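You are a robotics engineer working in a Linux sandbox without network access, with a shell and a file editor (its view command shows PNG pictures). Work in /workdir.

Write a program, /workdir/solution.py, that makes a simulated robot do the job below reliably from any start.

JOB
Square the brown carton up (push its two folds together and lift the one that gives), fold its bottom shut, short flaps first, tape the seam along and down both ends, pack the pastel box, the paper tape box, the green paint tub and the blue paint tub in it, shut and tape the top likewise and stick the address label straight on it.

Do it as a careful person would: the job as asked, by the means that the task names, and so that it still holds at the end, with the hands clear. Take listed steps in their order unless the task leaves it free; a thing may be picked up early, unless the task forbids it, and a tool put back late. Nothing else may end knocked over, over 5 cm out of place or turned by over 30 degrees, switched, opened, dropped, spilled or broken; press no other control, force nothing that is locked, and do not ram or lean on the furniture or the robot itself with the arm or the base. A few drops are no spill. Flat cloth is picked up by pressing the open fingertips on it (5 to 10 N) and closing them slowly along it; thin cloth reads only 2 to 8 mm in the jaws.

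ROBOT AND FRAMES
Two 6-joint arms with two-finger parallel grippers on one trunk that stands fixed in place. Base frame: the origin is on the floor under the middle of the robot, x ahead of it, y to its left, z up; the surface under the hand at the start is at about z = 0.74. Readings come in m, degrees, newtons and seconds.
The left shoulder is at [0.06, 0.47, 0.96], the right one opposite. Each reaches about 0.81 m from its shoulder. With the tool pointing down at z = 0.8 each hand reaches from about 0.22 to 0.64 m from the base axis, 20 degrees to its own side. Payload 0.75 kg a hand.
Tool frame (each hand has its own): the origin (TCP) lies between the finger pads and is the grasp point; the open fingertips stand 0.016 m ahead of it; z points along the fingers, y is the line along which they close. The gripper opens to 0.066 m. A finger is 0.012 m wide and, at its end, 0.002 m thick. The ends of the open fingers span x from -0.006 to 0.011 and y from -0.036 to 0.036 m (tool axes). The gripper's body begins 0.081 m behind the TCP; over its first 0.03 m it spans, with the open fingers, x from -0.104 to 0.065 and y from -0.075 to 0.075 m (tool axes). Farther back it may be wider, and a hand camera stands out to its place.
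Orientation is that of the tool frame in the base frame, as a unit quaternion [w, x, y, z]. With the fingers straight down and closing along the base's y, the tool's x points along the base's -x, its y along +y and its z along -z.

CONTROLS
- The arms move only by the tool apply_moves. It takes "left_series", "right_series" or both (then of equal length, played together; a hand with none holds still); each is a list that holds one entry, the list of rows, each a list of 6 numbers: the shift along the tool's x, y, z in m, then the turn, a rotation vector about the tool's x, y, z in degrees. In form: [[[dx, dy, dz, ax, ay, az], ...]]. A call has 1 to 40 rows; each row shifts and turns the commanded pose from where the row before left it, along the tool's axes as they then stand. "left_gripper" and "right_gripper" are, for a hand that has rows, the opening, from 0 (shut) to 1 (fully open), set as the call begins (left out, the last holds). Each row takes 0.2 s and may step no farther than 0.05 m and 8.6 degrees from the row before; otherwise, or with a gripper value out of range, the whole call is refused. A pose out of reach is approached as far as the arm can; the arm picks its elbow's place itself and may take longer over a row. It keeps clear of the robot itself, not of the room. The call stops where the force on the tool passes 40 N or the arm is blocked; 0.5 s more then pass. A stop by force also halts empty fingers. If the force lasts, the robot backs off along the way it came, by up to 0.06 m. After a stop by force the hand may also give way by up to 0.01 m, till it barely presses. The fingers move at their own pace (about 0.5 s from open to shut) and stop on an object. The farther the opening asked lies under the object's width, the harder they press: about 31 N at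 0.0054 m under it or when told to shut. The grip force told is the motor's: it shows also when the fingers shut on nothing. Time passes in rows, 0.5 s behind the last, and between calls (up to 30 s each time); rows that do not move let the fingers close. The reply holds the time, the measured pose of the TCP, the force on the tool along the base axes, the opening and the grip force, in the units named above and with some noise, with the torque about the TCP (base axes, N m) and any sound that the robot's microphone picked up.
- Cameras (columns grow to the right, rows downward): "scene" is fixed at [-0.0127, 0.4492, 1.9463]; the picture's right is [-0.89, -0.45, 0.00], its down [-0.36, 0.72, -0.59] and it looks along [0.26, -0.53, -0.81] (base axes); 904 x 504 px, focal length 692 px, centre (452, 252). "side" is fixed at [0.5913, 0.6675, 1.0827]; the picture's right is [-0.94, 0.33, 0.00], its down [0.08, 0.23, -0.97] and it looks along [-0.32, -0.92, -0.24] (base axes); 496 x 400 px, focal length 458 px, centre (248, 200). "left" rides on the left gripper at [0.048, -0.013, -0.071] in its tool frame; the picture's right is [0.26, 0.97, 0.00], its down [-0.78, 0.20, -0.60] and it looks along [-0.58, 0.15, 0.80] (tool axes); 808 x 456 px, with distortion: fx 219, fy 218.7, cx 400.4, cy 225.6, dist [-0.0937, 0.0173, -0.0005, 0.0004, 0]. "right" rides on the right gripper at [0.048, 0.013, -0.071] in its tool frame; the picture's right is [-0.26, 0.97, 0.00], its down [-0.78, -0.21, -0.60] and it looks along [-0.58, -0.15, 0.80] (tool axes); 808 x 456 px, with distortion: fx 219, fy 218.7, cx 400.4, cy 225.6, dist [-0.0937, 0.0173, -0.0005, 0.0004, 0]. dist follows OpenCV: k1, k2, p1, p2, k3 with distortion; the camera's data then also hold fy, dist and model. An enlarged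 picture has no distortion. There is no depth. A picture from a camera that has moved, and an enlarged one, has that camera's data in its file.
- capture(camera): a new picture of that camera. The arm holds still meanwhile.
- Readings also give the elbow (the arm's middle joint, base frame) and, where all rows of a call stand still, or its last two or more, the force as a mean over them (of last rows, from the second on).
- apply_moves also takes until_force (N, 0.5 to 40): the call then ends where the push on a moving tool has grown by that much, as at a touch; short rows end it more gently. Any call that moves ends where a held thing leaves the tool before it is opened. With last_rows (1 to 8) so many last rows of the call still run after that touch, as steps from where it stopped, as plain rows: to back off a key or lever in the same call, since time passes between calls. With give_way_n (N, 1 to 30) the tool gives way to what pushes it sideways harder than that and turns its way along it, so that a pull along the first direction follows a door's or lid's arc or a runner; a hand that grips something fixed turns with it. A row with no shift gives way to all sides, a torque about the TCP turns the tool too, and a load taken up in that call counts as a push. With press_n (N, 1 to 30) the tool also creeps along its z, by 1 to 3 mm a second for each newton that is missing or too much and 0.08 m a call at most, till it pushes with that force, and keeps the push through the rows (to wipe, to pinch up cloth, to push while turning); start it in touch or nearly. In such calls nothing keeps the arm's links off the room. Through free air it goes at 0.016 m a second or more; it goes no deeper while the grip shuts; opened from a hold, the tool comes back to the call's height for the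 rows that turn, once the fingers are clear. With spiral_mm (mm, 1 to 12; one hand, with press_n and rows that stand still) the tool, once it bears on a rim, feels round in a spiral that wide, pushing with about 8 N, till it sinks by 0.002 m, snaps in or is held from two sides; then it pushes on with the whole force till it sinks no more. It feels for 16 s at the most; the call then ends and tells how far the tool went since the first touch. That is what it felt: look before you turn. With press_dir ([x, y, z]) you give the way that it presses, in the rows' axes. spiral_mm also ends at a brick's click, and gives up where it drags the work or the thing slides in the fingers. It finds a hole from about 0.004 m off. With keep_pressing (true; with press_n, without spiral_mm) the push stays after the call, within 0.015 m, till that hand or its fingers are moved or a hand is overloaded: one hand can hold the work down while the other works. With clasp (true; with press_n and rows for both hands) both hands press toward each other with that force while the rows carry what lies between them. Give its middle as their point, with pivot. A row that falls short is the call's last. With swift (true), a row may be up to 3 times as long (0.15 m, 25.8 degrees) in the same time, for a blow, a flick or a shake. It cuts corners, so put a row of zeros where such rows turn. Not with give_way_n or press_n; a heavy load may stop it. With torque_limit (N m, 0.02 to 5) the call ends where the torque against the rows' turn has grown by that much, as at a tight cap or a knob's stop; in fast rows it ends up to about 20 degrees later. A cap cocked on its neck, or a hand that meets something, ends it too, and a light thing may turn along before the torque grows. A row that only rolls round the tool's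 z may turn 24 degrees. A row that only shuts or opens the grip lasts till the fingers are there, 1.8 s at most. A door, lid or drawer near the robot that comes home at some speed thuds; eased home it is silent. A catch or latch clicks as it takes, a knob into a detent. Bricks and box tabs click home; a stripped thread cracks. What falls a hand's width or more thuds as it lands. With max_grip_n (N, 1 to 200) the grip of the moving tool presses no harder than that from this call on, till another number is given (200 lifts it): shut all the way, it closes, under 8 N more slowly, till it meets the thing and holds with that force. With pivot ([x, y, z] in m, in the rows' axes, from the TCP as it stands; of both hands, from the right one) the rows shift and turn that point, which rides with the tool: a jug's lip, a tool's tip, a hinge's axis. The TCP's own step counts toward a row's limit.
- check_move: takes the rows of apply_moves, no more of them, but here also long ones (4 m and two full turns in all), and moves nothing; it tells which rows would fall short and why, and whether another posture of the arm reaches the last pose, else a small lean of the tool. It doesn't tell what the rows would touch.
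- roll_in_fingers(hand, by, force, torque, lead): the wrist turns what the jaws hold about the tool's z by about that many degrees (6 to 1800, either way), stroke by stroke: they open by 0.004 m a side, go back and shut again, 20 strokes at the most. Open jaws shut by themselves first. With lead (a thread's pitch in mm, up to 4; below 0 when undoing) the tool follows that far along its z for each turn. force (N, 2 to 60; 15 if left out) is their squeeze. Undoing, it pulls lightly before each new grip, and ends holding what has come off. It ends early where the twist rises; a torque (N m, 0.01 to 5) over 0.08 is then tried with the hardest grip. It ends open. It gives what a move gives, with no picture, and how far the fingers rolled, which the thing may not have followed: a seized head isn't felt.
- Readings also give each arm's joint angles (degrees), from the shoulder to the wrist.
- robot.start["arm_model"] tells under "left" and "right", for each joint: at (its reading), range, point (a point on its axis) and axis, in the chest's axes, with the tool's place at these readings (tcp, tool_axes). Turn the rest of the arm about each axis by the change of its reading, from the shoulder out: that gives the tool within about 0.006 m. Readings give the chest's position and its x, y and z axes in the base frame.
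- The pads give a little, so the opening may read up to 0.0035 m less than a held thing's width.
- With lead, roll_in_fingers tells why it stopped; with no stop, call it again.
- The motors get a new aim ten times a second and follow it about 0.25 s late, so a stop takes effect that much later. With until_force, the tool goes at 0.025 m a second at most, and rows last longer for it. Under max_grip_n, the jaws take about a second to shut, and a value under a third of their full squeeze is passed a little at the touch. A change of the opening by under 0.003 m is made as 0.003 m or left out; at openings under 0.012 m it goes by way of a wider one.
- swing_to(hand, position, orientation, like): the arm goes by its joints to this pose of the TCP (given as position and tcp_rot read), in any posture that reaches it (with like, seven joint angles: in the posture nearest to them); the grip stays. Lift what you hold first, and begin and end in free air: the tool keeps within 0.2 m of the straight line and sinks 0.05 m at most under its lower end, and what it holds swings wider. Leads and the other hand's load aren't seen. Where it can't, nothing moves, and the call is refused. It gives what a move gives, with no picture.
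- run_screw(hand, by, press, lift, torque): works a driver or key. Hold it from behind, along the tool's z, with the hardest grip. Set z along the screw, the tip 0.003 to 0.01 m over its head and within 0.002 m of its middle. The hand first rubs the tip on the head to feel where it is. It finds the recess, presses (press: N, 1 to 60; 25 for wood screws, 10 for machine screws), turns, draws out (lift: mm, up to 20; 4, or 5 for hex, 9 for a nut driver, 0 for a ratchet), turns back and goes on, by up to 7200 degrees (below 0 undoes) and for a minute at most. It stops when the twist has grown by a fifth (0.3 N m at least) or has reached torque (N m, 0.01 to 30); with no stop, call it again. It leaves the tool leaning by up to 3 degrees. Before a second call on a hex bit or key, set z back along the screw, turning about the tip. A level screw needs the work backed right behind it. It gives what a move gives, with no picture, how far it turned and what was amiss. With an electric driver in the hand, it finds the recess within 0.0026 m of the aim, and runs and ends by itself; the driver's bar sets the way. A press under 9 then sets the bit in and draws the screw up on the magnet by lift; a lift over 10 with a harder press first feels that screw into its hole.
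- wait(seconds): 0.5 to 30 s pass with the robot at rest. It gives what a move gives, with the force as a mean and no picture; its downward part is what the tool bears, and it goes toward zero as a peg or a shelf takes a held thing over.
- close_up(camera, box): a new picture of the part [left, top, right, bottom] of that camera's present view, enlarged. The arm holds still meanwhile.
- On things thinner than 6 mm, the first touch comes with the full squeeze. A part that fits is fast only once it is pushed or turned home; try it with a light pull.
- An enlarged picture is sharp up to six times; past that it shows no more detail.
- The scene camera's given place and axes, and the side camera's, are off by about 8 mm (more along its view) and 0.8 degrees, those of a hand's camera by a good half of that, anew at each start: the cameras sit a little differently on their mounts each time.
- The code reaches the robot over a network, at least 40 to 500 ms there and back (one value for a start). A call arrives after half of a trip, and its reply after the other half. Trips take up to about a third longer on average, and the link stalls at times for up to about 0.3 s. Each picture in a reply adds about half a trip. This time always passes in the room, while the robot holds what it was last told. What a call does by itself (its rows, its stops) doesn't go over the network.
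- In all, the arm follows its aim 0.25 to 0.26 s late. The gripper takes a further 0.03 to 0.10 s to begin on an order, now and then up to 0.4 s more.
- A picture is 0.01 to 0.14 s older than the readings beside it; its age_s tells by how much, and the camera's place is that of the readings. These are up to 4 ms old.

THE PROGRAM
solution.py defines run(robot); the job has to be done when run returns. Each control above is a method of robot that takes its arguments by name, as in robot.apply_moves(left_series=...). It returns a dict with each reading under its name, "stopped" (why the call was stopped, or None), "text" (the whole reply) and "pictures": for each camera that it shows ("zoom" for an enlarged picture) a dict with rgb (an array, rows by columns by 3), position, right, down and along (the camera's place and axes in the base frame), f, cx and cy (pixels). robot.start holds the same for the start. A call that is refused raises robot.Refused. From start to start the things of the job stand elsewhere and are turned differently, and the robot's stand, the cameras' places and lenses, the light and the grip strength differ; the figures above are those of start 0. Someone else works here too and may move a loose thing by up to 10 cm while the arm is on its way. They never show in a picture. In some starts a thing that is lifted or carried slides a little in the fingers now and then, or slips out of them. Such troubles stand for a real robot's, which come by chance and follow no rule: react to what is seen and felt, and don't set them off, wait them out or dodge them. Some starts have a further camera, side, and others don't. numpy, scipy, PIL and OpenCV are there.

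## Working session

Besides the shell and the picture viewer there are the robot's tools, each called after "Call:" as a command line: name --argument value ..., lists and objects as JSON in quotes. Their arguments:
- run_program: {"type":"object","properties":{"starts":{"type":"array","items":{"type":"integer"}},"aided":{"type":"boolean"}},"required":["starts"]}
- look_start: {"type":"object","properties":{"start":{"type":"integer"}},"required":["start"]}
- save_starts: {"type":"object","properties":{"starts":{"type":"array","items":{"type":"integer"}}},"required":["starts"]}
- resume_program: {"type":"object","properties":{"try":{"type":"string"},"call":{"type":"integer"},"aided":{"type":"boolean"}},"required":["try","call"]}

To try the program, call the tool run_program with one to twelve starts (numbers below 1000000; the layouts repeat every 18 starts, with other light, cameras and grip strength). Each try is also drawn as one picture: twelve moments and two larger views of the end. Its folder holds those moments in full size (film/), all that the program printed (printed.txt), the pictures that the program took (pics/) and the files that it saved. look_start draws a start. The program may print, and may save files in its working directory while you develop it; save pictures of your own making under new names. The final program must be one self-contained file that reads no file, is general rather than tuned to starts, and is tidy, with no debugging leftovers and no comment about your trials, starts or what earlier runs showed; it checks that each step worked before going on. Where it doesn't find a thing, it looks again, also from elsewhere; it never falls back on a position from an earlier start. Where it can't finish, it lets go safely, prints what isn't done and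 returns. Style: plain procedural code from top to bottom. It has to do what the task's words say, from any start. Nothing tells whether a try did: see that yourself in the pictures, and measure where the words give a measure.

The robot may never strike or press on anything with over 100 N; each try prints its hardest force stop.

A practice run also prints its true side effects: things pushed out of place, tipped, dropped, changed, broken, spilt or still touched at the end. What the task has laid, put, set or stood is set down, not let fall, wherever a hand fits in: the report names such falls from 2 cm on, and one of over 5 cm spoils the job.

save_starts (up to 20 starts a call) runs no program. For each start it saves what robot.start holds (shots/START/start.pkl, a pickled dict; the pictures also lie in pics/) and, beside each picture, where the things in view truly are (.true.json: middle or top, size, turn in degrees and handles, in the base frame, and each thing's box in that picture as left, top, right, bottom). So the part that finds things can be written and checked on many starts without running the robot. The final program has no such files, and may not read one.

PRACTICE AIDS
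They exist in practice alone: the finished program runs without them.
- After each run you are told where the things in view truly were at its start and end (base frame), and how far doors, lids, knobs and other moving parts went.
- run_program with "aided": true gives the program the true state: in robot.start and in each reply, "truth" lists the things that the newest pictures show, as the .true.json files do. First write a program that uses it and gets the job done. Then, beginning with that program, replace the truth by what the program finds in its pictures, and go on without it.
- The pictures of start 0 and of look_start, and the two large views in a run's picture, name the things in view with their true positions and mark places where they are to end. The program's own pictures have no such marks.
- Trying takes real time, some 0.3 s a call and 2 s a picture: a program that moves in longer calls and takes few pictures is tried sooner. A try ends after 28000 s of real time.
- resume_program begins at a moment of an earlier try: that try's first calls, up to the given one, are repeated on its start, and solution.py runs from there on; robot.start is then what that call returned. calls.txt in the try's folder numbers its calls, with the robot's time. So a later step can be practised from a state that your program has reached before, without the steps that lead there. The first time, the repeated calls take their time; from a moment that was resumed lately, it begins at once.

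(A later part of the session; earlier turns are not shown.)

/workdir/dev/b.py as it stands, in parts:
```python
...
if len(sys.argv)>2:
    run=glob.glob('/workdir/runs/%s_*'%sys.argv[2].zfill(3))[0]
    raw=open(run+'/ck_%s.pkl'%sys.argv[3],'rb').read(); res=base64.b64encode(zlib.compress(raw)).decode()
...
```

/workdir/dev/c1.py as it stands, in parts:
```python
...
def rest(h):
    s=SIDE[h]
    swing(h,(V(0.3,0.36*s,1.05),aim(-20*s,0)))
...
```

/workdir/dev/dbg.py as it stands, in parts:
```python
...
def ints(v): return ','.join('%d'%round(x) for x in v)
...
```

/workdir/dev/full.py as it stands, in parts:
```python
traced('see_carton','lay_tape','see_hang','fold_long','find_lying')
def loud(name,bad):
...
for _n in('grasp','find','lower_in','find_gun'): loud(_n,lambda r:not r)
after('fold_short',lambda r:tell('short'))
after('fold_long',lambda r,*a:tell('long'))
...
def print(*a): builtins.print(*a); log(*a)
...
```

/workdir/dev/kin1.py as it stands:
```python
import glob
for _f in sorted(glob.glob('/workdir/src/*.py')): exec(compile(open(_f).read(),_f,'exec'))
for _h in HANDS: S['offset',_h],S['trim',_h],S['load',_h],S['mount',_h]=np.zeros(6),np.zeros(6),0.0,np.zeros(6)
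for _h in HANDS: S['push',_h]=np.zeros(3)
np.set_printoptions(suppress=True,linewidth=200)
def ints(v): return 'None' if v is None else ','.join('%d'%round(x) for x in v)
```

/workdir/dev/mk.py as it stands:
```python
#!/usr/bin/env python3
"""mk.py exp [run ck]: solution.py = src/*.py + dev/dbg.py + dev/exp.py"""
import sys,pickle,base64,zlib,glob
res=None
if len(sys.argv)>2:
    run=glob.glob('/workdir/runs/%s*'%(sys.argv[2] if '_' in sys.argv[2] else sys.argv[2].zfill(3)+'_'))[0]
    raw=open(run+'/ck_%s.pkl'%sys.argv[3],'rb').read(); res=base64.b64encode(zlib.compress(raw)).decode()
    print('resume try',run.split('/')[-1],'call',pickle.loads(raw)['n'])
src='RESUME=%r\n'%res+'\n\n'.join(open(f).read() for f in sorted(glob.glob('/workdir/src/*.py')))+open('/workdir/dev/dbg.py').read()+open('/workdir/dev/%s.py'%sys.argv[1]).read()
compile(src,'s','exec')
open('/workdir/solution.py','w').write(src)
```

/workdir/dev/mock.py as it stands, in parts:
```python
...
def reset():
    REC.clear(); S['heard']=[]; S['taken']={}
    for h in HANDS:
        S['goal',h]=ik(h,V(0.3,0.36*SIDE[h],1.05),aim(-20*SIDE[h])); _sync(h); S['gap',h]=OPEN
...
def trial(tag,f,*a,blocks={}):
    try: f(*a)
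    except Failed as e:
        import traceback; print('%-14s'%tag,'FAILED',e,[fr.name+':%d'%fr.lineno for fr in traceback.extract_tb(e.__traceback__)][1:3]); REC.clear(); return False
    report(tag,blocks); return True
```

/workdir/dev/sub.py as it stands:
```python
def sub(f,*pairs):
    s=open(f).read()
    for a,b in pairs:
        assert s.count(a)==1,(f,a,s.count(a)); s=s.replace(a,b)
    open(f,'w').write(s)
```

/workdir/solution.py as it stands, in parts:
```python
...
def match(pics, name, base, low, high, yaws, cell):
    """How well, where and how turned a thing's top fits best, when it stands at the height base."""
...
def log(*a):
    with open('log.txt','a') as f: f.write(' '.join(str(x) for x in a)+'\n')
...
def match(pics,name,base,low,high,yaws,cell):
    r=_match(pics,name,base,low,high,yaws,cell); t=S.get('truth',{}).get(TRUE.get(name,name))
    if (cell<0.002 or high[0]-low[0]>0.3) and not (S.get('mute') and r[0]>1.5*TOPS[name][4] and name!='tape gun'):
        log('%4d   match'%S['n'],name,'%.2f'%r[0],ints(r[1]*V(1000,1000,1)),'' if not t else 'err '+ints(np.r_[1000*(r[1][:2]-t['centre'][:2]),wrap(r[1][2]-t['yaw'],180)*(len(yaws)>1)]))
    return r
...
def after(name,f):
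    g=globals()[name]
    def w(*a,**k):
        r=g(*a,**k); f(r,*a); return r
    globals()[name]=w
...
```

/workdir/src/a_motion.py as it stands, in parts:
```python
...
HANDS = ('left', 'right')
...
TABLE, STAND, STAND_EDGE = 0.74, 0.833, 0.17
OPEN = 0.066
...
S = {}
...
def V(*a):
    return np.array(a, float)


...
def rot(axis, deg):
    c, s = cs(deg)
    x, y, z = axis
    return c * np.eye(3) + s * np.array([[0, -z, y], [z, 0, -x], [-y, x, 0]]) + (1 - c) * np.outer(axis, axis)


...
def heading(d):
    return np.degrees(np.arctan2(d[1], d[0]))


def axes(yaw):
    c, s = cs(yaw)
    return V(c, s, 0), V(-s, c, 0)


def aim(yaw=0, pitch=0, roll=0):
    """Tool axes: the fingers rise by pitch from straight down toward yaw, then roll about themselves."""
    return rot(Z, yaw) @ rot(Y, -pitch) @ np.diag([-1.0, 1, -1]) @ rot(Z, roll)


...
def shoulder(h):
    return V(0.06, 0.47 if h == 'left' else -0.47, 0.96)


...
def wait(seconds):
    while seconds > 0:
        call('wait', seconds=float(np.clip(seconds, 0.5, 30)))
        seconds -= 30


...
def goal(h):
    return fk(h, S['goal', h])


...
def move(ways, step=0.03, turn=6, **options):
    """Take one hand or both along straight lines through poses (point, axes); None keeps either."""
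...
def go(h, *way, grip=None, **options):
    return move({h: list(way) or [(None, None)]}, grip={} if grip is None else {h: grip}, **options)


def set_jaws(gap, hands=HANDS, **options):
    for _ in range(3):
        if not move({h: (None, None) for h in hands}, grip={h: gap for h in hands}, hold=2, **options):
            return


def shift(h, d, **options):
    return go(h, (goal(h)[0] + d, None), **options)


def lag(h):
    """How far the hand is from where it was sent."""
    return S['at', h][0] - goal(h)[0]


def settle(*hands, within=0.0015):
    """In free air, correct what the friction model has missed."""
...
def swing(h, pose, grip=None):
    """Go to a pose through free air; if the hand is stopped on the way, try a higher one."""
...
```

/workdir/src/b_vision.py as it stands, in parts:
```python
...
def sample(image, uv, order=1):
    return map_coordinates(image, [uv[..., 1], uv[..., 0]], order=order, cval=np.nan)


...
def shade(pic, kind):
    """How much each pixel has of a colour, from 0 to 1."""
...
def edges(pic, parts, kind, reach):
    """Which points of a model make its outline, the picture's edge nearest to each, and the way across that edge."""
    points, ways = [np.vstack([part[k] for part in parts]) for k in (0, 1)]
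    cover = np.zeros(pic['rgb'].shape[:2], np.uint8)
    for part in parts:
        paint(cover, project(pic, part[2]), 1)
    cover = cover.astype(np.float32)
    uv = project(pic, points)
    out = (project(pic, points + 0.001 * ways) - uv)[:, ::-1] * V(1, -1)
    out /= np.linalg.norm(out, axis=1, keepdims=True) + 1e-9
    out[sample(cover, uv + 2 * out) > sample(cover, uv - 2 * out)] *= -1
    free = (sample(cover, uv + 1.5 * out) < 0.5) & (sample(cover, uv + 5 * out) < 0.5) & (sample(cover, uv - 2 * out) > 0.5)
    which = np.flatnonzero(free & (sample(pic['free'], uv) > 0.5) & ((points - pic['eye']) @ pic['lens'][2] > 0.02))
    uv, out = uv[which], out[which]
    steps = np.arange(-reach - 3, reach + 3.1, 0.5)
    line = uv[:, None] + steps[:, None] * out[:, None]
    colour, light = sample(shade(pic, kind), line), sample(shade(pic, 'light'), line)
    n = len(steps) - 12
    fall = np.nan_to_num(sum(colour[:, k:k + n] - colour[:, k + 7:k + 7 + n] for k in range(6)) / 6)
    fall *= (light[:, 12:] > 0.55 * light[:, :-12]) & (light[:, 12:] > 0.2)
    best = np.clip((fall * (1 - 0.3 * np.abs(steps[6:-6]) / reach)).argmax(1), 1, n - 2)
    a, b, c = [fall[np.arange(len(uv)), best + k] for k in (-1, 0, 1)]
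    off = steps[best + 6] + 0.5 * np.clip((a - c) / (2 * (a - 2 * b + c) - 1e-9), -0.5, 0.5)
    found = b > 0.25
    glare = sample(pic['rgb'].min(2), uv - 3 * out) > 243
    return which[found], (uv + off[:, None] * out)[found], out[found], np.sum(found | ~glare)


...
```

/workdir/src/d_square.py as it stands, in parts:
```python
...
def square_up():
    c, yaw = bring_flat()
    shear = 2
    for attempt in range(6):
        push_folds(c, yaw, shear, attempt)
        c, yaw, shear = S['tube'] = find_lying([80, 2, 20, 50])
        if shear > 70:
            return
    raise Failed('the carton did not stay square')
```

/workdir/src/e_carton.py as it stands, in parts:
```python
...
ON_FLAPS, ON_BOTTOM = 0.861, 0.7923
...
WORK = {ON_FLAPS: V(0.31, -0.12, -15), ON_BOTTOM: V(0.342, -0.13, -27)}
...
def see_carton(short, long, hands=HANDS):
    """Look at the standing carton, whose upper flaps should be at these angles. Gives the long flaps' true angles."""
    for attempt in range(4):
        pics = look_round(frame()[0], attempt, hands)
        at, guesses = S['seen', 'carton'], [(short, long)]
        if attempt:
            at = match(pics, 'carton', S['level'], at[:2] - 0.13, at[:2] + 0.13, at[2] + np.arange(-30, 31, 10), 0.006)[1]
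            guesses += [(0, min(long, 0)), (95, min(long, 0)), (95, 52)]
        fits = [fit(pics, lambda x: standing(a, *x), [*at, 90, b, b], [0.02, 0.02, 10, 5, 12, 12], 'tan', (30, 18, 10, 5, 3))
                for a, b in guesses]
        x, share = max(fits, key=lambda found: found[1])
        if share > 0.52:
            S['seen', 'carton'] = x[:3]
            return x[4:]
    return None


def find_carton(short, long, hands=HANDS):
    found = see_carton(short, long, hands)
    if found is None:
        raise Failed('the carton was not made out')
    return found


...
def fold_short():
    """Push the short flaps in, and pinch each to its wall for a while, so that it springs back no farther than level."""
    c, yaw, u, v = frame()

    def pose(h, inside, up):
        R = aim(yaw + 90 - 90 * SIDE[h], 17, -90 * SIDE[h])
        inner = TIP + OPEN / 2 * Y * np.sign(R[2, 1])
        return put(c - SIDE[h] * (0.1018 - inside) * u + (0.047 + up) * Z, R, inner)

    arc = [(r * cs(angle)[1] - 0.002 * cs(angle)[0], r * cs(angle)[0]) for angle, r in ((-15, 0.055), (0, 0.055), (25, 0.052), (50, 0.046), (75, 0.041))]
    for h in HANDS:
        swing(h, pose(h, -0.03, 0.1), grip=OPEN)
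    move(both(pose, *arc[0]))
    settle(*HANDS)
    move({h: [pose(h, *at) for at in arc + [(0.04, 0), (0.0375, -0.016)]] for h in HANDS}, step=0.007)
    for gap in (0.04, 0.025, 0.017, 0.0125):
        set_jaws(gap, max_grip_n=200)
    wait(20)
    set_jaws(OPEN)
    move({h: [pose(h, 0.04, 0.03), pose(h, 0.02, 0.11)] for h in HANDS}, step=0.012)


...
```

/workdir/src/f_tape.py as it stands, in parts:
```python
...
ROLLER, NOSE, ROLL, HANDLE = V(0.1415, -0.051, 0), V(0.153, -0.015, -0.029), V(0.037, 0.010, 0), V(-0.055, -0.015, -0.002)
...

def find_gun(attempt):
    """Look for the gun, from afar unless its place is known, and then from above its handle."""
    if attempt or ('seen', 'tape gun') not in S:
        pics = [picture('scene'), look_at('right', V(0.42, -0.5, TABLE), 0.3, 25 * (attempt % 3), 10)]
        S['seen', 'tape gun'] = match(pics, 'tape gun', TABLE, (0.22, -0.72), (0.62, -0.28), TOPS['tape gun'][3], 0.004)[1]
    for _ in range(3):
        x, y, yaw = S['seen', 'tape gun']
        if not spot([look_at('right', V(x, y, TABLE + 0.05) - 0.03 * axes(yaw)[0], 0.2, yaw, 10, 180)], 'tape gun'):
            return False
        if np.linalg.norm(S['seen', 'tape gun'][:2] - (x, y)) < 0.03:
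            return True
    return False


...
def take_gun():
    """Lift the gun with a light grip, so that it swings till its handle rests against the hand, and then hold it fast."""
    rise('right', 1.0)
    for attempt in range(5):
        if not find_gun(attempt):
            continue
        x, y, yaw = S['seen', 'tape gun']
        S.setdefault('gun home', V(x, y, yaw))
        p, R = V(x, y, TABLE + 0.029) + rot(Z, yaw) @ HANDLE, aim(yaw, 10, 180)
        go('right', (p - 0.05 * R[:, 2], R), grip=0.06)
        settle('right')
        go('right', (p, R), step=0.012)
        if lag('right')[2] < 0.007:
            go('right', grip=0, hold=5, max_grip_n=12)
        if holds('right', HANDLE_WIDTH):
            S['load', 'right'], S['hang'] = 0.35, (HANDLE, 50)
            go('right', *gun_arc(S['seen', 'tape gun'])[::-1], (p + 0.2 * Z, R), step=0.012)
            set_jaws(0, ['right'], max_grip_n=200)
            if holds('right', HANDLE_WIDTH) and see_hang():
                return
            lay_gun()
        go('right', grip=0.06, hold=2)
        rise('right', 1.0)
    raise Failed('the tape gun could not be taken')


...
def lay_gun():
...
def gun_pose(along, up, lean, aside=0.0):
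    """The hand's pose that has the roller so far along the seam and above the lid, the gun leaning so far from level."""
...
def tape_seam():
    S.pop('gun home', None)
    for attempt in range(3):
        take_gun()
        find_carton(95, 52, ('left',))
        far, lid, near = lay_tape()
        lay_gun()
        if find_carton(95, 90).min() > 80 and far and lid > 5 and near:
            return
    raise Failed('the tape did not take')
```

```bash
cd /workdir; cat > /tmp/e.py <<'E'
exec(open('/workdir/dev/sub.py').read())
sub('src/a_motion.py',
("""    for _ in range(3):
        if not move({h: (None, None) for h in hands}, grip""","""    poses = {h: goal(h) for h in hands}
    for _ in range(4):
        if not move(poses, grip"""))
sub('src/b_vision.py',
("""    glare = sample(pic['rgb'].min(2), uv - 3 * out) > 243
    return which[found], (uv + off[:, None] * out)[found], out[found], np.sum(found | ~glare)
""","""    hidden = (sample(pic['rgb'].min(2), uv - 3 * out) > 243) | (sample(shade(pic, 'light'), uv + 4 * out) < 0.2)
    return which[found], (uv + off[:, None] * out)[found], out[found], np.sum(found | ~hidden)
"""))
sub('src/e_carton.py',
("if share > 0.52:","if share > (0.52 if attempt < 2 else 0.45):"),
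("""(0.0375, -0.016)]] for h in HANDS}, step=0.007)
    for gap in (0.04, 0.025, 0.017, 0.0125):
        set_jaws(gap, max_grip_n=200)
    wait(20)
    set_jaws(OPEN)
""","""(0.0375, -0.021)]] for h in HANDS}, step=0.007)
    S['push', 'left'] = S['push', 'right'] = -4 * Z
    for gap in (0.04, 0.026, 0.018, 0.0125):
        set_jaws(gap, max_grip_n=200)
    wait(20)
    S['push', 'left'] = S['push', 'right'] = 0 * Z
    set_jaws(OPEN)
"""))
sub('src/f_tape.py',
("""def find_gun(attempt):
""","""def gun_way():
    \"\"\"The gun's yaw, or the nearest that keeps the wrist's last joint off its limit while the gun is taken.\"\"\"
    x, y, yaw = S['seen', 'tape gun']
    return max(yaw, heading(V(x, y, 0) + rot(Z, yaw) @ HANDLE - shoulder('right')) + 8 - S['offset', 'right'][5])


def find_gun(attempt):
"""),
("- 0.03 * axes(yaw)[0], 0.2, yaw, 10, 180)]","- 0.03 * axes(yaw)[0], 0.2, gun_way() + 4, 10, 180)]"),
("""    for attempt in range(5):
        if not find_gun(attempt):
            continue
        x, y, yaw = S['seen', 'tape gun']
        S.setdefault('gun home', V(x, y, yaw))
        p, R = V(x, y, TABLE + 0.029) + rot(Z, yaw) @ HANDLE, aim(yaw, 10, 180)
        go('right', (p - 0.05 * R[:, 2], R), grip=0.06)
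        settle('right')
        go('right', (p, R), step=0.012)
        if lag('right')[2] < 0.007:
            go('right', grip=0, hold=5, max_grip_n=12)
""","""    for attempt in range(6):
        if not find_gun(attempt // 2):
            continue
        (x, y, yaw), way = S['seen', 'tape gun'], gun_way()
        p, R = V(x, y, TABLE + 0.029) + rot(Z, yaw) @ HANDLE, aim(way, 10, 180)
        swing('right', (p - 0.05 * R[:, 2], R), grip=0.06)
        settle('right')
        go('right', (p, R), step=0.012)
        if way > yaw:
            shift('right', -(0.026 + 0.0017 * (way - yaw)) * axes(yaw)[1], step=0.005)
            shift('right', 0.008 * axes(yaw)[1])
        elif lag('right')[2] < 0.007:
            S.setdefault('gun home', V(x, y, yaw))
            go('right', grip=0, hold=5, max_grip_n=12)
"""),
("find_carton(95, 90).min() > 80","find_carton(95, 90).min() > 70"))
E
python3 /tmp/e.py; sed -n '/^def take_gun/,/^def gun_pose/p' src/f_tape.py; cat dev/mock.py
```

```text
def take_gun():
    """Lift the gun with a light grip, so that it swings till its handle rests against the hand, and then hold it fast."""
    rise('right', 1.0)
    for attempt in range(6):
        if not find_gun(attempt // 2):
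            continue
        (x, y, yaw), way = S['seen', 'tape gun'], gun_way()
        p, R = V(x, y, TABLE + 0.029) + rot(Z, yaw) @ HANDLE, aim(way, 10, 180)
        swing('right', (p - 0.05 * R[:, 2], R), grip=0.06)
        settle('right')
        go('right', (p, R), step=0.012)
        if way > yaw:
            shift('right', -(0.026 + 0.0017 * (way - yaw)) * axes(yaw)[1], step=0.005)
            shift('right', 0.008 * axes(yaw)[1])
        elif lag('right')[2] < 0.007:
            S.setdefault('gun home', V(x, y, yaw))
            go('right', grip=0, hold=5, max_grip_n=12)
        if holds('right', HANDLE_WIDTH):
            S['load', 'right'], S['hang'] = 0.35, (HANDLE, 50)
            go('right', *gun_arc(S['seen', 'tape gun'])[::-1], (p + 0.2 * Z, R), step=0.012)
            set_jaws(0, ['right'], max_grip_n=200)
            if holds('right', HANDLE_WIDTH) and see_hang():
                return
            lay_gun()
        go('right', grip=0.06, hold=2)
        rise('right', 1.0)
    raise Failed('the tape gun could not be taken')


def gun_arc(at):
    """The hand's way down to the table when the gun's nose rests on it."""
    G, arm = rot(Z, at[2]), V(S['hang'][0][0], *HANDLE[1:]) - NOSE
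    return [(V(*at[:2], TABLE + 0.029) + G @ (NOSE + rot(Y, angle) @ arm), aim(at[2], 10, 180)) for angle in range(40, -1, -8)]


def lay_gun():
    arc = gun_arc(S['gun home'])
    p, R = arc[0]
    swing('right', (p + 0.08 * Z, R))
    go('right', (p + 0.01 * Z, R), step=0.015)
    go('right', *arc, step=0.012, max_grip_n=15)
    S['load', 'right'], S['seen', 'tape gun'] = 0.0, S['gun home']
    go('right', grip=0.06, hold=2)
    shift('right', -0.1 * R[:, 2])


def gun_pose(along, up, lean, aside=0.0):
"""kinematic dry run of the steps: reach margins, joint-limit margins, wrist singularity, clearances"""
exec(open('/workdir/dev/kin1.py').read())
import sys
sys.path.insert(0,'/workdir/dev')
REC=[]
def _sync(h): S['at',h]=goal(h); S['read',h]=S['goal',h]-S['offset',h]
def drive(paths,grip={},hold=0,**o):
    for h,g in grip.items(): S['gap',h]=g
    for h,path in paths.items():
        for q in path:
            REC.append((h,q,S['gap',h],np.abs(q-S['goal',h]).max(),[f.name for f in __import__('traceback').extract_stack()][1:-1])); S['goal',h]=q
        _sync(h)
def swing_joints(h,q):
    REC.append((h,q,S['gap',h],99,['JOINTS'])); S['goal',h]=q; _sync(h); return dict(stopped=None)
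def wait(s): pass
def picture(n): return None
def holds(h,w): return True
def spot(*a,**k): return True
def see_hang(): S['hang']=HANG; return True
def see_carton(short,long,hands=HANDS):
    look_round(frame()[0],0,hands); return V(long,long)
HANG=(V(-0.06,-0.015,-0.005),51)
def reset():
    REC.clear(); S['heard']=[]; S['taken']={}
    for h in HANDS:
        S['goal',h]=ik(h,V(0.3,0.36*SIDE[h],1.05),aim(-20*SIDE[h])); _sync(h); S['gap',h]=OPEN
BODY=np.array([V(x,y,z) for x,z in((0.045,-0.055),(0.065,-0.06),(0.065,-0.085)) for y in(-0.021,0.034)]+[V(-0.104,y,-0.095) for y in(-0.021,0.021)]+[V(x,y,z) for x in(-0.035,0.02) for y in(-0.075,0.075) for z in(-0.081,-0.11)]+[V(0.035*cs(a)[0],0.035*cs(a)[1],z) for a in range(0,360,90) for z in(-0.15,-0.2)])
def hand_points(h,q,gap):
    p,R=fk(h,q); return np.vstack([finger(-1,gap)[::3],finger(1,gap)[::3],BODY])@R.T+p
def report(tag,blocks={}):
    o=[]
    for h in HANDS:
        r=[x for x in REC if x[0]==h]
        if not r: continue
        Q=np.array([x[1] for x in r]); st=np.array([stretch(h,*fk(h,q)) for q in Q]); lim=np.minimum(Q-LIMITS[:,0],LIMITS[:,1]-Q)
        k=np.unravel_index(lim.argmin(),lim.shape); jump=max(x[3] for x in r)
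        s='%s str %d lim q%d %d q5 %d jump %d'%(h[0],st.max()*1000,k[1]+1,lim.min(),np.abs(Q[:,4]).min(),jump)
        P=np.vstack([hand_points(h,x[1],x[2]) for x in r])
        s+=' z %d'%(P[:,2].min()*1000)
        A=np.array([chain(h,q)[:2] for q in Q]).reshape(-1,3); y=min(A[:,1].min()-0.05,P[:,1].min())
        if y<-0.6: s+=' WALL %d'%(y*1000)
        if np.hypot(A[:,0]+0.2,A[:,1]+0.02).min()<0.2: s+=' pole %d'%(np.hypot(A[:,0]+0.2,A[:,1]+0.02).min()*1000)
        for n,(at,l,w,top) in dict(blocks,stand=(V(0,0,0),0.34,1.2,STAND)).items():
            x,y,z=((P-V(*at[:2],0))@rot(Z,at[2])).T; d=np.maximum(oblong(x,y,l,w),z-top).min()
            if d<0.02: s+=' %s %d'%(n,d*1000)
        o.append(s)
    print('%-14s'%tag,' | '.join(o)); REC.clear()
def trial(tag,f,*a,blocks={}):
    try: f(*a)
    except Failed as e:
        import traceback; print('%-14s'%tag,'FAILED',e,[fr.name+':%d'%fr.lineno for fr in traceback.extract_tb(e.__traceback__)][1:3]); REC.clear(); return False
    report(tag,blocks); return True
```

```bash
cd /workdir/dev; cat > t29.py <<'E'
exec(open('/workdir/dev/mock.py').read())
_shift=shift
def shift(h,d,**o):
    _shift(h,d,**o)
    if abs(d[2])<1e-9 and np.linalg.norm(d)>0.02 and S['gap',h]>0.05:
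        x,y,yaw=S['seen','tape gun']; m=np.linalg.norm(d)-0.02; a=np.degrees(m/0.145); piv=V(x,y,0)+0.09*axes(yaw)[0]
        S['seen','tape gun']=V(*(piv-0.09*axes(yaw+a)[0])[:2],yaw+a); print('   nudged',ints(S['seen','tape gun']*V(1000,1000,1)),end='')
def holds(h,w): return S['gap',h]<0.01
for off in(-4.5,3):
  for g in ((0.446,-0.441,5),(0.374,-0.515,-6),(0.37,-0.43,-8),(0.45,-0.43,-10),(0.37,-0.606,8),(0.44,-0.55,25)):
    reset(); S['offset','right']=V(0,0,0,0,0,off); S['seen','tape gun']=V(*g); S.pop('gun home',0); S['load','right']=0
    S['level'],S['seen','carton']=ON_FLAPS,WORK[ON_FLAPS]
    def f(): take_gun(); swing('right', gun_pose(0.13, 0.06, 100, -0.13)); swing('right',gun_pose(0.05, 0.08, 70, -0.12)); lay_gun(); rest('right')
    print(off,g,end=' '); trial('',f)
E
python3 t29.py
```

```text
-4.5 (0.446, -0.441, 5)    nudged 448,-454,13               r str 542 lim q6 10 q5 19 jump 8 z 749
-4.5 (0.374, -0.515, -6)    nudged 374,-526,1               r str 542 lim q6 10 q5 12 jump 8 z 749 WALL -636
-4.5 (0.37, -0.43, -8)    nudged 371,-463,13               r str 542 lim q6 12 q5 11 jump 9 z 749 stand 14
-4.5 (0.45, -0.43, -10)    nudged 450,-464,11               r str 542 lim q6 9 q5 19 jump 8 z 749
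-4.5 (0.37, -0.606, 8)                r str 542 lim q5 30 q5 20 jump 8 z 749 WALL -713
-4.5 (0.44, -0.55, 25)                r str 542 lim q5 30 q5 27 jump 8 z 749 WALL -686
3 (0.446, -0.441, 5)    nudged 447,-446,8               r str 542 lim q6 2 q5 19 jump 8 z 749
3 (0.374, -0.515, -6)                r str 542 lim q6 0 q5 11 jump 8 z 749 WALL -606
3 (0.37, -0.43, -8)    nudged 370,-455,8               r str 542 lim q6 3 q5 10 jump 8 z 749 stand 14
3 (0.45, -0.43, -10)    nudged 449,-456,6               r str 542 lim q6 2 q5 18 jump 8 z 749
3 (0.37, -0.606, 8)                r str 542 lim q5 30 q5 20 jump 8 z 749 WALL -713
3 (0.44, -0.55, 25)                r str 542 lim q5 30 q5 27 jump 8 z 749 WALL -686
```

```bash
cd /workdir; cat > dev/final.py <<'E'
#!/usr/bin/env python3
"""solution.py = src/*.py alone"""
import glob
src='\n\n'.join(open(f).read() for f in sorted(glob.glob('/workdir/src/*.py')))
compile(src,'s','exec'); open('/workdir/solution.py','w').write(src)
print(len(src.split('\n')),'lines; longest',max(map(len,src.split('\n'))))
E
cat > dev/sum.py <<'E'
#!/usr/bin/env python3
"""sum.py RUN: the notable lines of each log of a run"""
import sys,glob,re
for d in sorted(glob.glob('/workdir/runs/%s_*'%sys.argv[1].zfill(3)),key=lambda d:int(d.split('start')[1])):
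    try: L=open(d+'/log.txt').read().split('\n')
    except Exception: print(d,'no log'); continue
    print('#####',d.split('/')[-1]); o=[]
    for l in L:
        s=re.sub(r'\s+',' ',l).strip()
        if s.startswith('MARK'): o.append('[%s@%s]'%tuple(s.split()[1:3]))
        elif s.startswith('B short'): o.append('short('+' '.join(re.findall(r'[BT] (l\S+ r\S+)',s))+')')
        elif 'lay_tape' in s: o.append('tape'+s.split('->')[1].replace(' ',''))
        elif 'held thing left' in s: o.append('~'+s.split()[0])
        elif '>>' in s and 'heard' in s and 'stopped' not in s:
            w=set(s.split('heard:')[1].replace(',',' ').split())-{'rip','snap'}
            if w: o.append('%s:%s'%(s.split()[0],'+'.join(w)))
        elif '>>' in s: o.append('\n   '+s[:130]+'\n')
        elif '!!' in s: o.append('!'+s.split()[0]+' '+' '.join(s.split()[2:]).replace("'",''))
        elif re.match(r'(Stopped|The hands|Traceback|File|\w+Error|END)',s) or ' label end' in s: o.append('\n   '+s[:200])
        elif '-> None' in s or '-> False' in s: o.append('!'+s[:50])
    print(' '.join(o))
E
python3 - <<'E'
s=open('/workdir/dev/full.py').read()
s=s.replace("after('fold_short',","""_w=wait
def wait(t):
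    _w(t)
    if t==20 and S['gap','left']<0.03 and S['gap','left']>0.008: log('       pinch',*['%s g %.1f lag %s'%(h[0],S['gap',h]*1000,ints(lag(h)*1000)) for h in HANDS])
after('fold_short',""",1)
open('/workdir/dev/full.py','w').write(s)
E
python3 dev/final.py; python3 dev/mk.py full; python3 dev/sum.py 86 | cut -c1-400
```

```text
1522 lines; longest 157
##### 086_start20
[1@36] [2@118] [3@165] [4@183] ~193 short(l86 r88 l1 r1) [5@231] tape[1,12,2] [6@284] [7@306] [8@325] !350 find [right, paper tape box, 0] False !386 grasp [right, green paint tub] False !388 find [right, green paint tub, 1] False !405 grasp [right, green paint tub] False !407 find [right, green paint tub, 3] False !424 grasp [right, green paint tub] False !426 find [right, green paint tub, 5] Fal
   Stopped, as the green paint tub could not be packed. Not done: pack the goods; fold the top shut; tape the top; stick the label on. 
   464 label end 595,95,815 yaw -61.0 tilt 0 [0.814, 0.816] in tool -370,-148,229 on box 124,316,23 56 gap 65.90 lag 1,1,-2 
   END call 464 t 1140
##### 086_start21
[1@37] 
   Stopped, as the right arm cannot reach [ 0.374 -0.448 0.987]. Not done: set the goods aside; square the carton up; stand it bottom up; fold the bottom shut; tape the bottom; turn the carton over; open 
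   END call 43 t 99
##### 086_start31
[1@36] 
   Stopped, as the right arm cannot reach [ 0.31 -0.503 0.987]. Not done: set the goods aside; square the carton up; stand it bottom up; fold the bottom shut; tape the bottom; turn the carton over; open  
   END call 41 t 102
##### 086_start32
[1@36] ~76 !81 grasp [left, blue paint tub] False [2@135] [3@185] [4@205] ~215 ~220 short(l95 r88 l1 r-1) [5@259] tape[1,11,2] tape[1,10,2] tape[1,11,1] 
   Stopped, as the tape did not take. Not done: tape the bottom; turn the carton over; open its top wide; pack the goods; fold the top shut; tape the top; stick the label on. 
   428 label end 563,50,815 yaw -96.0 tilt 0 [0.814, 0.816] in tool -356,-199,235 on box 195,225,-46 8 gap 66.00 lag 0,1,1 
   END call 428 t 1308
```

Call:
run_program --starts '[36,37,38,39,40,41,42,45,46,48,49,50]' --aided true

```text
start 36: the program ran to its end; ended at 1133 s after 404 calls; force stops 1, the hardest at 40 N; side effects: kit paint green is still touched; kit paint blue is still touched; kit pastels is still touched; kit tapes is still touched; picture: runs/087_start36/film.png
truly, at the start (base frame, m): brown carton middle [0.368, -0.282, 0.742], turned -90.0 degrees; pastel box middle [0.387, -0.045, 0.75], turned 12.0 degrees; brown carton inside top [0.324, -0.281, 0.813], turned -90.0 degrees; paper tape box middle [0.386, 0.098, 0.755], turned -176.0 degrees; green paint tub middle [0.268, -0.007, 0.76], turned -143.0 degrees; blue paint tub middle [0.279, 0.07, 0.76], turned 83.0 degrees; address label middle [0.504, 0.0, 0.815], turned -91.0 degrees; brown carton back top flap middle [0.454, -0.422, 0.751], turned to 0.0 degrees (shut 90.0, open 0.0); green brush pen cap middle [0.267, 0.19, 0.768], turned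 -90.0 degrees; brown carton back wall middle [0.368, -0.422, 0.751], turned to 178.0 degrees (shut 90.0, open 0.0); label feeder middle [0.542, -0.001, 0.777], turned -91.0 degrees; orange brush pen cap middle [0.267, 0.23, 0.768], turned -90.0 degrees; pillar knob middle [0.472, 0.2, 0.765], turned -90.0 degrees; blue tape gun middle [0.467, -0.6, 0.769], turned 19.0 degrees; brown carton back bottom flap middle [0.282, -0.421, 0.751], turned to 0.0 degrees (shut 90.0, open 0.0); brown carton front top flap middle [0.455, -0.282, 0.742], turned to 0.0 degrees (shut 90.0, open 0.0)
truly, at the end (base frame, m): brown carton middle [0.291, -0.185, 0.861], turned -16.0 degrees; pastel box middle [0.022, 0.04, 0.843], turned 89.0 degrees; brown carton inside top [0.311, -0.116, 0.906], turned -16.0 degrees; paper tape box middle [0.105, 0.044, 0.848], turned 90.0 degrees; green paint tub middle [0.026, -0.069, 0.853], turned -166.0 degrees; blue paint tub middle [0.105, -0.068, 0.853], turned 55.0 degrees; address label middle [0.504, 0.0, 0.815], turned -91.0 degrees; brown carton front bottom flap middle [0.301, -0.15, 0.912], turned to 90.4 degrees (shut 90.0, open 0.0); brown carton right bottom flap middle [0.379, -0.133, 0.902], turned to 99.7 degrees (shut 90.0, open 0.0); red brush pen cap middle [0.267, 0.35, 0.768], turned -90.0 degrees; blue brush pen cap middle [0.267, 0.31, 0.768], turned -90.0 degrees; pink brush pen cap middle [0.267, 0.27, 0.768], turned -90.0 degrees; pen deck middle [0.357, 0.31, 0.756], turned -90.0 degrees; brown carton left bottom flap middle [0.25, -0.1, 0.903], turned to 98.3 degrees (shut 90.0, open 0.0); brown carton right wall middle [0.412, -0.144, 0.861], turned to 87.2 degrees (shut 90.0, open 0.0); cap board middle [0.267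, 0.31, 0.751], turned -90.0 degrees
truly, parts that move: brown carton back top flap turns from 90 (shut) to 0 (open) degrees: 0 at the start, -0.1 to 3.6 on the way, 1.7 at the end; brown carton back wall turns from 90 (shut) to 0 (open) degrees: 178 at the start, 47.8 to 178 on the way, 92.8 at the end; brown carton back bottom flap turns from 90 (shut) to 0 (open) degrees: 0 at the start, 0 to 90.6 on the way, 90.6 at the end; brown carton front top flap turns from 90 (shut) to 0 (open) degrees: 0 at the start, -0.7 to 0.9 on the way, -0.7 at the end; brown carton left top flap turns from 90 (shut) to 0 (open) degrees: 0 at the start, 0 to 0 on the way, -0 at the end; brown carton left wall turns from 90 (shut) to 0 (open) degrees: 2 at the start, 2 to 132.2 on the way, 87.2 at the end; brown carton left bottom flap turns from 90 (shut) to 0 (open) degrees: 0 at the start, 0 to 165.2 on the way, 98.3 at the end; brown carton front bottom flap turns from 90 (shut) to 0 (open) degrees: 0 at the start, -0.3 to 90.6 on the way, 90.4 at the end
Stopped, as the tape gun could not be taken. Not done: tape the bottom; turn the carton over; open its top wide; pack the goods; fold the top shut; tape the top; stick the label on.

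start 37: the program ran to its end; ended at 309 s after 160 calls; force stops 0; side effects: none; picture: runs/087_start37/film.png
truly, at the start (base frame, m): brown carton middle [0.293, -0.127, 0.742], turned -77.0 degrees; pastel box middle [0.24, 0.058, 0.75], turned -165.0 degrees; brown carton inside top [0.249, -0.137, 0.813], turned -77.0 degrees; paper tape box middle [0.33, 0.217, 0.755], turned 84.0 degrees; green paint tub middle [0.213, 0.155, 0.76], turned 11.0 degrees; blue paint tub middle [0.399, 0.085, 0.76], turned 95.0 degrees; address label middle [0.492, 0.073, 0.815], turned -83.0 degrees; brown carton left wall middle [0.286, -0.098, 0.748], turned to 2.0 degrees (shut 90.0, open 0.0); brown carton back wall middle [0.324, -0.264, 0.751], turned to 178.0 degrees (shut 90.0, open 0.0); brown carton left top flap middle [0.366, -0.079, 0.748], turned to 0.0 degrees (shut 90.0, open 0.0); brown carton front top flap middle [0.377, -0.108, 0.742], turned to 0.0 degrees (shut 90.0, open 0.0); brown carton left bottom flap middle [0.206, -0.116, 0.748], turned to 0.0 degrees (shut 90.0, open 0.0); brown carton back top flap middle [0.408, -0.244, 0.751], turned to 0.0 degrees (shut 90.0, open 0.0); brown carton front bottom flap middle [0.209, -0.146, 0.742], turned to 0.0 degrees (shut 90.0, open 0.0); brown carton back bottom flap middle [0.24, -0.283, 0.751], turned to 0.0 degrees (shut 90.0, open 0.0); label feeder middle [0.53, 0.078, 0.777], turned -83.0 degrees
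truly, at the end (base frame, m): brown carton middle [0.293, -0.127, 0.742], turned -77.0 degrees; pastel box middle [0.24, 0.058, 0.75], turned -165.0 degrees; brown carton inside top [0.249, -0.137, 0.813], turned -77.0 degrees; paper tape box middle [0.33, 0.217, 0.755], turned 84.0 degrees; green paint tub middle [0.213, 0.155, 0.76], turned 11.0 degrees; blue paint tub middle [0.399, 0.085, 0.76], turned 95.0 degrees; address label middle [0.492, 0.073, 0.815], turned -83.0 degrees; green brush pen cap middle [0.217, 0.34, 0.768], turned -90.0 degrees; orange brush pen cap middle [0.217, 0.38, 0.768], turned -90.0 degrees; pink brush pen cap middle [0.217, 0.42, 0.768], turned -90.0 degrees; pillar knob middle [0.422, 0.35, 0.765], turned -90.0 degrees; pillar knob middle [0.422, 0.41, 0.765], turned -90.0 degrees; pen deck middle [0.307, 0.46, 0.756], turned -90.0 degrees; blue brush pen cap middle [0.217, 0.46, 0.768], turned -90.0 degrees; blue tape gun middle [0.374, -0.47, 0.769], turned 23.0 degrees; brown carton back bottom flap middle [0.24, -0.283, 0.751], turned to 0.0 degrees (shut 90.0, open 0.0)
truly, parts that move: brown carton left wall turns from 90 (shut) to 0 (open) degrees: 2 at the start, 2 to 2 on the way, 2 at the end; brown carton back wall turns from 90 (shut) to 0 (open) degrees: 178 at the start, 178 to 178 on the way, 178 at the end; brown carton left top flap turns from 90 (shut) to 0 (open) degrees: 0 at the start, 0 to 0 on the way, 0 at the end; brown carton front top flap turns from 90 (shut) to 0 (open) degrees: 0 at the start, 0 to 0 on the way, 0 at the end; brown carton left bottom flap turns from 90 (shut) to 0 (open) degrees: 0 at the start, 0 to 0 on the way, 0 at the end; brown carton back top flap turns from 90 (shut) to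 0 (open) degrees: 0 at the start, 0 to 0 on the way, 0 at the end; brown carton front bottom flap turns from 90 (shut) to 0 (open) degrees: 0 at the start, 0 to 0 on the way, 0 at the end; brown carton back bottom flap turns from 90 (shut) to 0 (open) degrees: 0 at the start, 0 to 0 on the way, 0 at the end
Stopped, as the green paint tub could not be taken. Not done: set the goods aside; square the carton up; stand it bottom up; fold the bottom shut; tape the bottom; turn the carton over; open its top wide; pack the goods; fold the top shut; tape the top; stick the label on.

start 38: the program ran to its end; ended at 1834 s after 679 calls; force stops 2, the hardest at 40 N; side effects: none; picture: runs/087_start38/film.png
truly, at the start (base frame, m): brown carton middle [0.47, -0.119, 0.742], turned -89.0 degrees; pastel box middle [0.483, 0.031, 0.75], turned -7.0 degrees; brown carton inside top [0.425, -0.12, 0.813], turned -89.0 degrees; paper tape box middle [0.33, 0.202, 0.755], turned -151.0 degrees; green paint tub middle [0.322, 0.088, 0.76], turned -79.0 degrees; blue paint tub middle [0.501, 0.202, 0.76], turned 74.0 degrees; address label middle [0.595, 0.096, 0.815], turned -61.0 degrees; green brush pen cap middle [0.317, 0.34, 0.768], turned -90.0 degrees; brown carton left bottom flap middle [0.387, -0.09, 0.748], turned to 0.0 degrees (shut 90.0, open 0.0); brown carton front bottom flap middle [0.383, -0.12, 0.742], turned to 0.0 degrees (shut 90.0, open 0.0); orange brush pen cap middle [0.317, 0.38, 0.768], turned -90.0 degrees; brown carton left wall middle [0.469, -0.089, 0.748], turned to 2.0 degrees (shut 90.0, open 0.0); brown carton back bottom flap middle [0.385, -0.26, 0.751], turned to 0.0 degrees (shut 90.0, open 0.0);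 label feeder middle [0.628, 0.114, 0.777], turned -61.0 degrees; pink brush pen cap middle [0.317, 0.42, 0.768], turned -90.0 degrees; pillar knob middle [0.522, 0.35, 0.765], turned -90.0 degrees
truly, at the end (base frame, m): 
truly, parts that move: brown carton left bottom flap turns from 90 (shut) to 0 (open) degrees: 0 at the start, 0 to 163.6 on the way, 89.7 at the end; brown carton front bottom flap turns from 90 (shut) to 0 (open) degrees: 0 at the start, -0.4 to 90.7 on the way, 90 at the end; brown carton left wall turns from 90 (shut) to 0 (open) degrees: 2 at the start, 2 to 134.3 on the way, 87.3 at the end; brown carton back bottom flap turns from 90 (shut) to 0 (open) degrees: 0 at the start, 0 to 90.7 on the way, 90 at the end; brown carton back wall turns from 90 (shut) to 0 (open) degrees: 178 at the start, 45.7 to 178 on the way, 92.7 at the end; brown carton back top flap turns from 90 (shut) to 0 (open) degrees: 0 at the start, -80.3 to 90.5 on the way, 90.5 at the end; brown carton front top flap turns from 90 (shut) to 0 (open) degrees: 0 at the start, -81.2 to 90.5 on the way, 90.4 at the end; brown carton right bottom flap turns from 90 (shut) to 0 (open) degrees: -0 at the start, -0 to 164.4 on the way, 96.7 at the end
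Stopped, as the left arm cannot reach [0.44  0.249 0.951]. Not done: stick the label on.

start 39: the program ran to its end; ended at 230 s after 91 calls; force stops 0; side effects: kit paint green is still touched; kit paint blue is still touched; kit tapes is still touched; picture: runs/087_start39/film.png
truly, at the start (base frame, m): brown carton middle [0.339, -0.139, 0.742], turned -68.0 degrees; pastel box middle [0.381, 0.078, 0.75], turned -14.0 degrees; brown carton inside top [0.298, -0.156, 0.813], turned -68.0 degrees; paper tape box middle [0.41, 0.193, 0.755], turned -52.0 degrees; green paint tub middle [0.268, 0.078, 0.76], turned -71.0 degrees; blue paint tub middle [0.26, 0.147, 0.76], turned 3.0 degrees; address label middle [0.533, 0.21, 0.815], turned -113.0 degrees; brown carton left wall middle [0.328, -0.111, 0.748], turned to 2.0 degrees (shut 90.0, open 0.0); brown carton left bottom flap middle [0.252, -0.142, 0.748], turned to 0.0 degrees (shut 90.0, open 0.0); brown carton left top flap middle [0.404, -0.079, 0.748], turned to 0.0 degrees (shut 90.0, open 0.0); brown carton front bottom flap middle [0.259, -0.171, 0.742], turned to 0.0 degrees (shut 90.0, open 0.0); brown carton front top flap middle [0.419, -0.106, 0.742], turned to 0.0 degrees (shut 90.0, open 0.0); brown carton back wall middle [0.392, -0.268, 0.751], turned to 178.0 degrees (shut 90.0, open 0.0); brown carton back bottom flap middle [0.313, -0.301, 0.751], turned to 0.0 degrees (shut 90.0, open 0.0); brown carton back top flap middle [0.472, -0.235, 0.751], turned to 0.0 degrees (shut 90.0, open 0.0); green brush pen cap middle [0.267, 0.34, 0.768], turned -90.0 degrees
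truly, at the end (base frame, m): brown carton middle [0.339, -0.139, 0.742], turned -68.0 degrees; pastel box middle [0.381, 0.078, 0.75], turned -14.0 degrees; brown carton inside top [0.298, -0.156, 0.813], turned -68.0 degrees; paper tape box middle [0.434, 0.209, 0.755], turned -52.0 degrees; green paint tub middle [0.025, -0.074, 0.853], turned -99.0 degrees; blue paint tub middle [0.105, -0.069, 0.853], turned 21.0 degrees; address label middle [0.533, 0.21, 0.815], turned -113.0 degrees; label feeder middle [0.568, 0.195, 0.777], turned -113.0 degrees; pillar knob middle [0.472, 0.35, 0.765], turned -90.0 degrees; pillar middle [0.532, 0.35, 0.78], turned -90.0 degrees; green brush pen cap middle [0.267, 0.34, 0.768], turned -90.0 degrees; pillar board middle [0.502, 0.38, 0.751], turned -90.0 degrees; pillar knob middle [0.472, 0.41, 0.765], turned -90.0 degrees; orange brush pen cap middle [0.267, 0.38, 0.768], turned -90.0 degrees; pillar middle [0.532, 0.41, 0.78], turned -90.0 degrees; brown carton left top flap middle [0.404, -0.079, 0.748], turned to 0.0 degrees (shut 90.0, open 0.0)
truly, parts that move: brown carton left wall turns from 90 (shut) to 0 (open) degrees: 2 at the start, 2 to 2 on the way, 2 at the end; brown carton left bottom flap turns from 90 (shut) to 0 (open) degrees: 0 at the start, 0 to 0 on the way, 0 at the end; brown carton left top flap turns from 90 (shut) to 0 (open) degrees: 0 at the start, 0 to 0 on the way, 0 at the end; brown carton front bottom flap turns from 90 (shut) to 0 (open) degrees: 0 at the start, 0 to 0 on the way, 0 at the end; brown carton front top flap turns from 90 (shut) to 0 (open) degrees: 0 at the start, 0 to 0 on the way, 0 at the end; brown carton back wall turns from 90 (shut) to 0 (open) degrees: 178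 at the start, 178 to 178 on the way, 178 at the end; brown carton back bottom flap turns from 90 (shut) to 0 (open) degrees: 0 at the start, 0 to 0 on the way, 0 at the end; brown carton back top flap turns from 90 (shut) to 0 (open) degrees: 0 at the start, 0 to 0 on the way, 0 at the end
Stopped, as the left arm has no way to [0.45  0.19  0.784]. Not done: set the goods aside; square the carton up; stand it bottom up; fold the bottom shut; tape the bottom; turn the carton over; open its top wide; pack the goods; fold the top shut; tape the top; stick the label on.
The hands are not clear, as the left arm has no way to [0.402 0.196 1.   ].

start 40: the program ran to its end; ended at 1265 s after 448 calls; force stops 0; side effects: kit paint green is still touched; kit paint blue is still touched; kit pastels is still touched; kit tapes is still touched; picture: runs/087_start40/film.png
truly, at the start (base frame, m): brown carton middle [0.387, -0.195, 0.742], turned -90.0 degrees; pastel box middle [0.363, 0.002, 0.75], turned 70.0 degrees; brown carton inside top [0.342, -0.195, 0.813], turned -90.0 degrees; paper tape box middle [0.394, 0.113, 0.755], turned -175.0 degrees; green paint tub middle [0.282, -0.015, 0.76], turned -80.0 degrees; blue paint tub middle [0.274, 0.162, 0.76], turned 40.0 degrees; address label middle [0.52, 0.045, 0.815], turned -90.0 degrees; brown carton back wall middle [0.387, -0.335, 0.751], turned to 178.0 degrees (shut 90.0, open 0.0); brown carton back bottom flap middle [0.301, -0.335, 0.751], turned to 0.0 degrees (shut 90.0, open 0.0); brown carton back top flap middle [0.473, -0.335, 0.751], turned to 0.0 degrees (shut 90.0, open 0.0); brown carton left wall middle [0.387, -0.165, 0.748], turned to 2.0 degrees (shut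 90.0, open 0.0); brown carton front bottom flap middle [0.301, -0.195, 0.742], turned to 0.0 degrees (shut 90.0, open 0.0); brown carton left bottom flap middle [0.305, -0.165, 0.748], turned to 0.0 degrees (shut 90.0, open 0.0); brown carton front top flap middle [0.473, -0.195, 0.742], turned to 0.0 degrees (shut 90.0, open 0.0); brown carton left top flap middle [0.469, -0.165, 0.748], turned to 0.0 degrees (shut 90.0, open 0.0); green brush pen cap middle [0.267, 0.24, 0.768], turned -90.0 degrees
truly, at the end (base frame, m): brown carton middle [0.298, -0.194, 0.861], turned -15.0 degrees; pastel box middle [0.021, 0.037, 0.843], turned 90.0 degrees; brown carton inside top [0.317, -0.124, 0.906], turned -15.0 degrees; paper tape box middle [0.102, 0.039, 0.848], turned 90.0 degrees; green paint tub middle [0.022, -0.073, 0.853], turned -104.0 degrees; blue paint tub middle [0.1, -0.073, 0.853], turned 6.0 degrees; address label middle [0.52, 0.045, 0.815], turned -90.0 degrees; brown carton front bottom flap middle [0.307, -0.159, 0.912], turned to 90.4 degrees (shut 90.0, open 0.0); brown carton right bottom flap middle [0.385, -0.141, 0.902], turned to 100.3 degrees (shut 90.0, open 0.0); blue brush pen cap middle [0.267, 0.36, 0.768], turned -90.0 degrees; pink brush pen cap middle [0.267, 0.32, 0.768], turned -90.0 degrees; red brush pen cap middle [0.267, 0.4, 0.768], turned -90.0 degrees; orange brush pen cap middle [0.267, 0.28, 0.768], turned -90.0 degrees; purple brush pen cap middle [0.267, 0.44, 0.768], turned -90.0 degrees; brown carton left bottom flap middle [0.255, -0.109, 0.905], turned to 95.4 degrees (shut 90.0, open 0.0); pen deck middle [0.357, 0.36, 0.756], turned -90.0 degrees
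truly, parts that move: brown carton back wall turns from 90 (shut) to 0 (open) degrees: 178 at the start, 48.7 to 178 on the way, 92.7 at the end; brown carton back bottom flap turns from 90 (shut) to 0 (open) degrees: 0 at the start, 0 to 90.6 on the way, 90.6 at the end; brown carton back top flap turns from 90 (shut) to 0 (open) degrees: 0 at the start, -0.5 to 2.8 on the way, 0.6 at the end; brown carton left wall turns from 90 (shut) to 0 (open) degrees: 2 at the start, 2 to 131.3 on the way, 87.3 at the end; brown carton front bottom flap turns from 90 (shut) to 0 (open) degrees: 0 at the start, -0.1 to 90.5 on the way, 90.4 at the end; brown carton left bottom flap turns from 90 (shut) to 0 (open) degrees: 0 at the start, 0 to 161 on the way, 95.4 at the end; brown carton front top flap turns from 90 (shut) to 0 (open) degrees: 0 at the start, 0 to 1.1 on the way, 0.1 at the end; brown carton left top flap turns from 90 (shut) to 0 (open) degrees: 0 at the start, 0 to 0 on the way, 0 at the end
Stopped, as the tape did not take. Not done: tape the bottom; turn the carton over; open its top wide; pack the goods; fold the top shut; tape the top; stick the label on.

start 41: the program ran to its end; ended at 1587 s after 585 calls; force stops 0; side effects: none; picture: runs/087_start41/film.png
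truly, at the start (base frame, m): brown carton middle [0.46, -0.106, 0.742], turned -103.0 degrees; pastel box middle [0.271, 0.054, 0.75], turned -2.0 degrees; brown carton inside top [0.416, -0.096, 0.813], turned -103.0 degrees; paper tape box middle [0.287, 0.154, 0.755], turned 148.0 degrees; green paint tub middle [0.39, 0.163, 0.76], turned -173.0 degrees; blue paint tub middle [0.401, 0.232, 0.76], turned -157.0 degrees; address label middle [0.564, 0.133, 0.815], turned -94.0 degrees; brown carton front bottom flap middle [0.376, -0.086, 0.742], turned to 0.0 degrees (shut 90.0, open 0.0); brown carton left bottom flap middle [0.386, -0.058, 0.748], turned to 0.0 degrees (shut 90.0, open 0.0); brown carton back bottom flap middle [0.343, -0.222, 0.751], turned to 0.0 degrees (shut 90.0, open 0.0); brown carton right bottom flap middle [0.34, -0.253, 0.744], turned to -0.0 degrees (shut 90.0, open 0.0); brown carton left wall middle [0.466, -0.077, 0.748], turned to 2.0 degrees (shut 90.0, open 0.0); brown carton back wall middle [0.427, -0.242, 0.751], turned to 178.0 degrees (shut 90.0, open 0.0); green brush pen cap middle [0.267, 0.34, 0.768], turned -90.0 degrees; brown carton left top flap middle [0.547, -0.096, 0.748], turned to 0.0 degrees (shut 90.0, open 0.0); brown carton front top flap middle [0.544, -0.126, 0.742], turned to 0.0 degrees (shut 90.0, open 0.0)
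truly, at the end (base frame, m): brown carton middle [0.311, -0.192, 0.792], turned 152.0 degrees; pastel box middle [0.401, -0.14, 0.757], turned -116.0 degrees; brown carton inside top [0.344, -0.128, 0.748], turned 152.0 degrees; paper tape box middle [0.348, -0.111, 0.759], turned 62.0 degrees; green paint tub middle [0.358, -0.09, 0.794], turned 111.0 degrees; blue paint tub middle [0.334, -0.135, 0.794], turned 121.0 degrees; address label middle [0.373, -0.105, 0.845], turned -119.0 degrees; orange brush pen cap middle [0.267, 0.38, 0.768], turned -90.0 degrees; green brush pen cap middle [0.267, 0.34, 0.768], turned -90.0 degrees; brown carton front top flap middle [0.328, -0.16, 0.843], turned to 90.5 degrees (shut 90.0, open 0.0); brown carton left top flap middle [0.4, -0.159, 0.833], turned to 99.8 degrees (shut 90.0, open 0.0); pen deck middle [0.357, 0.46, 0.756], turned -90.0 degrees; cap board middle [0.267, 0.46, 0.751], turned -90.0 degrees; deck rest middle [0.357, 0.46, 0.746], turned -90.0 degrees; blue tape gun middle [0.406, -0.497, 0.769], turned 21.0 degrees; brown carton right top flap middle [0.284, -0.094, 0.837], turned to 94.0 degrees (shut 90.0, open 0.0)
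truly, parts that move: brown carton front bottom flap turns from 90 (shut) to 0 (open) degrees: 0 at the start, -0.4 to 90.6 on the way, 90 at the end; brown carton left bottom flap turns from 90 (shut) to 0 (open) degrees: 0 at the start, 0 to 163.5 on the way, 89.7 at the end; brown carton back bottom flap turns from 90 (shut) to 0 (open) degrees: 0 at the start, 0 to 90.5 on the way, 90 at the end; brown carton right bottom flap turns from 90 (shut) to 0 (open) degrees: -0 at the start, -0 to 161.8 on the way, 92.3 at the end; brown carton left wall turns from 90 (shut) to 0 (open) degrees: 2 at the start, 2 to 132.9 on the way, 87.2 at the end; brown carton back wall turns from 90 (shut) to 0 (open) degrees: 178 at the start, 47.1 to 178 on the way, 92.8 at the end; brown carton left top flap turns from 90 (shut) to 0 (open) degrees: 0 at the start, 0 to 164 on the way, 99.8 at the end; brown carton front top flap turns from 90 (shut) to 0 (open) degrees: 0 at the start, -81 to 90.6 on the way, 90.5 at the end

start 42: the program ran to its end; ended at 1465 s after 568 calls; force stops 0; side effects: none; picture: runs/087_start42/film.png
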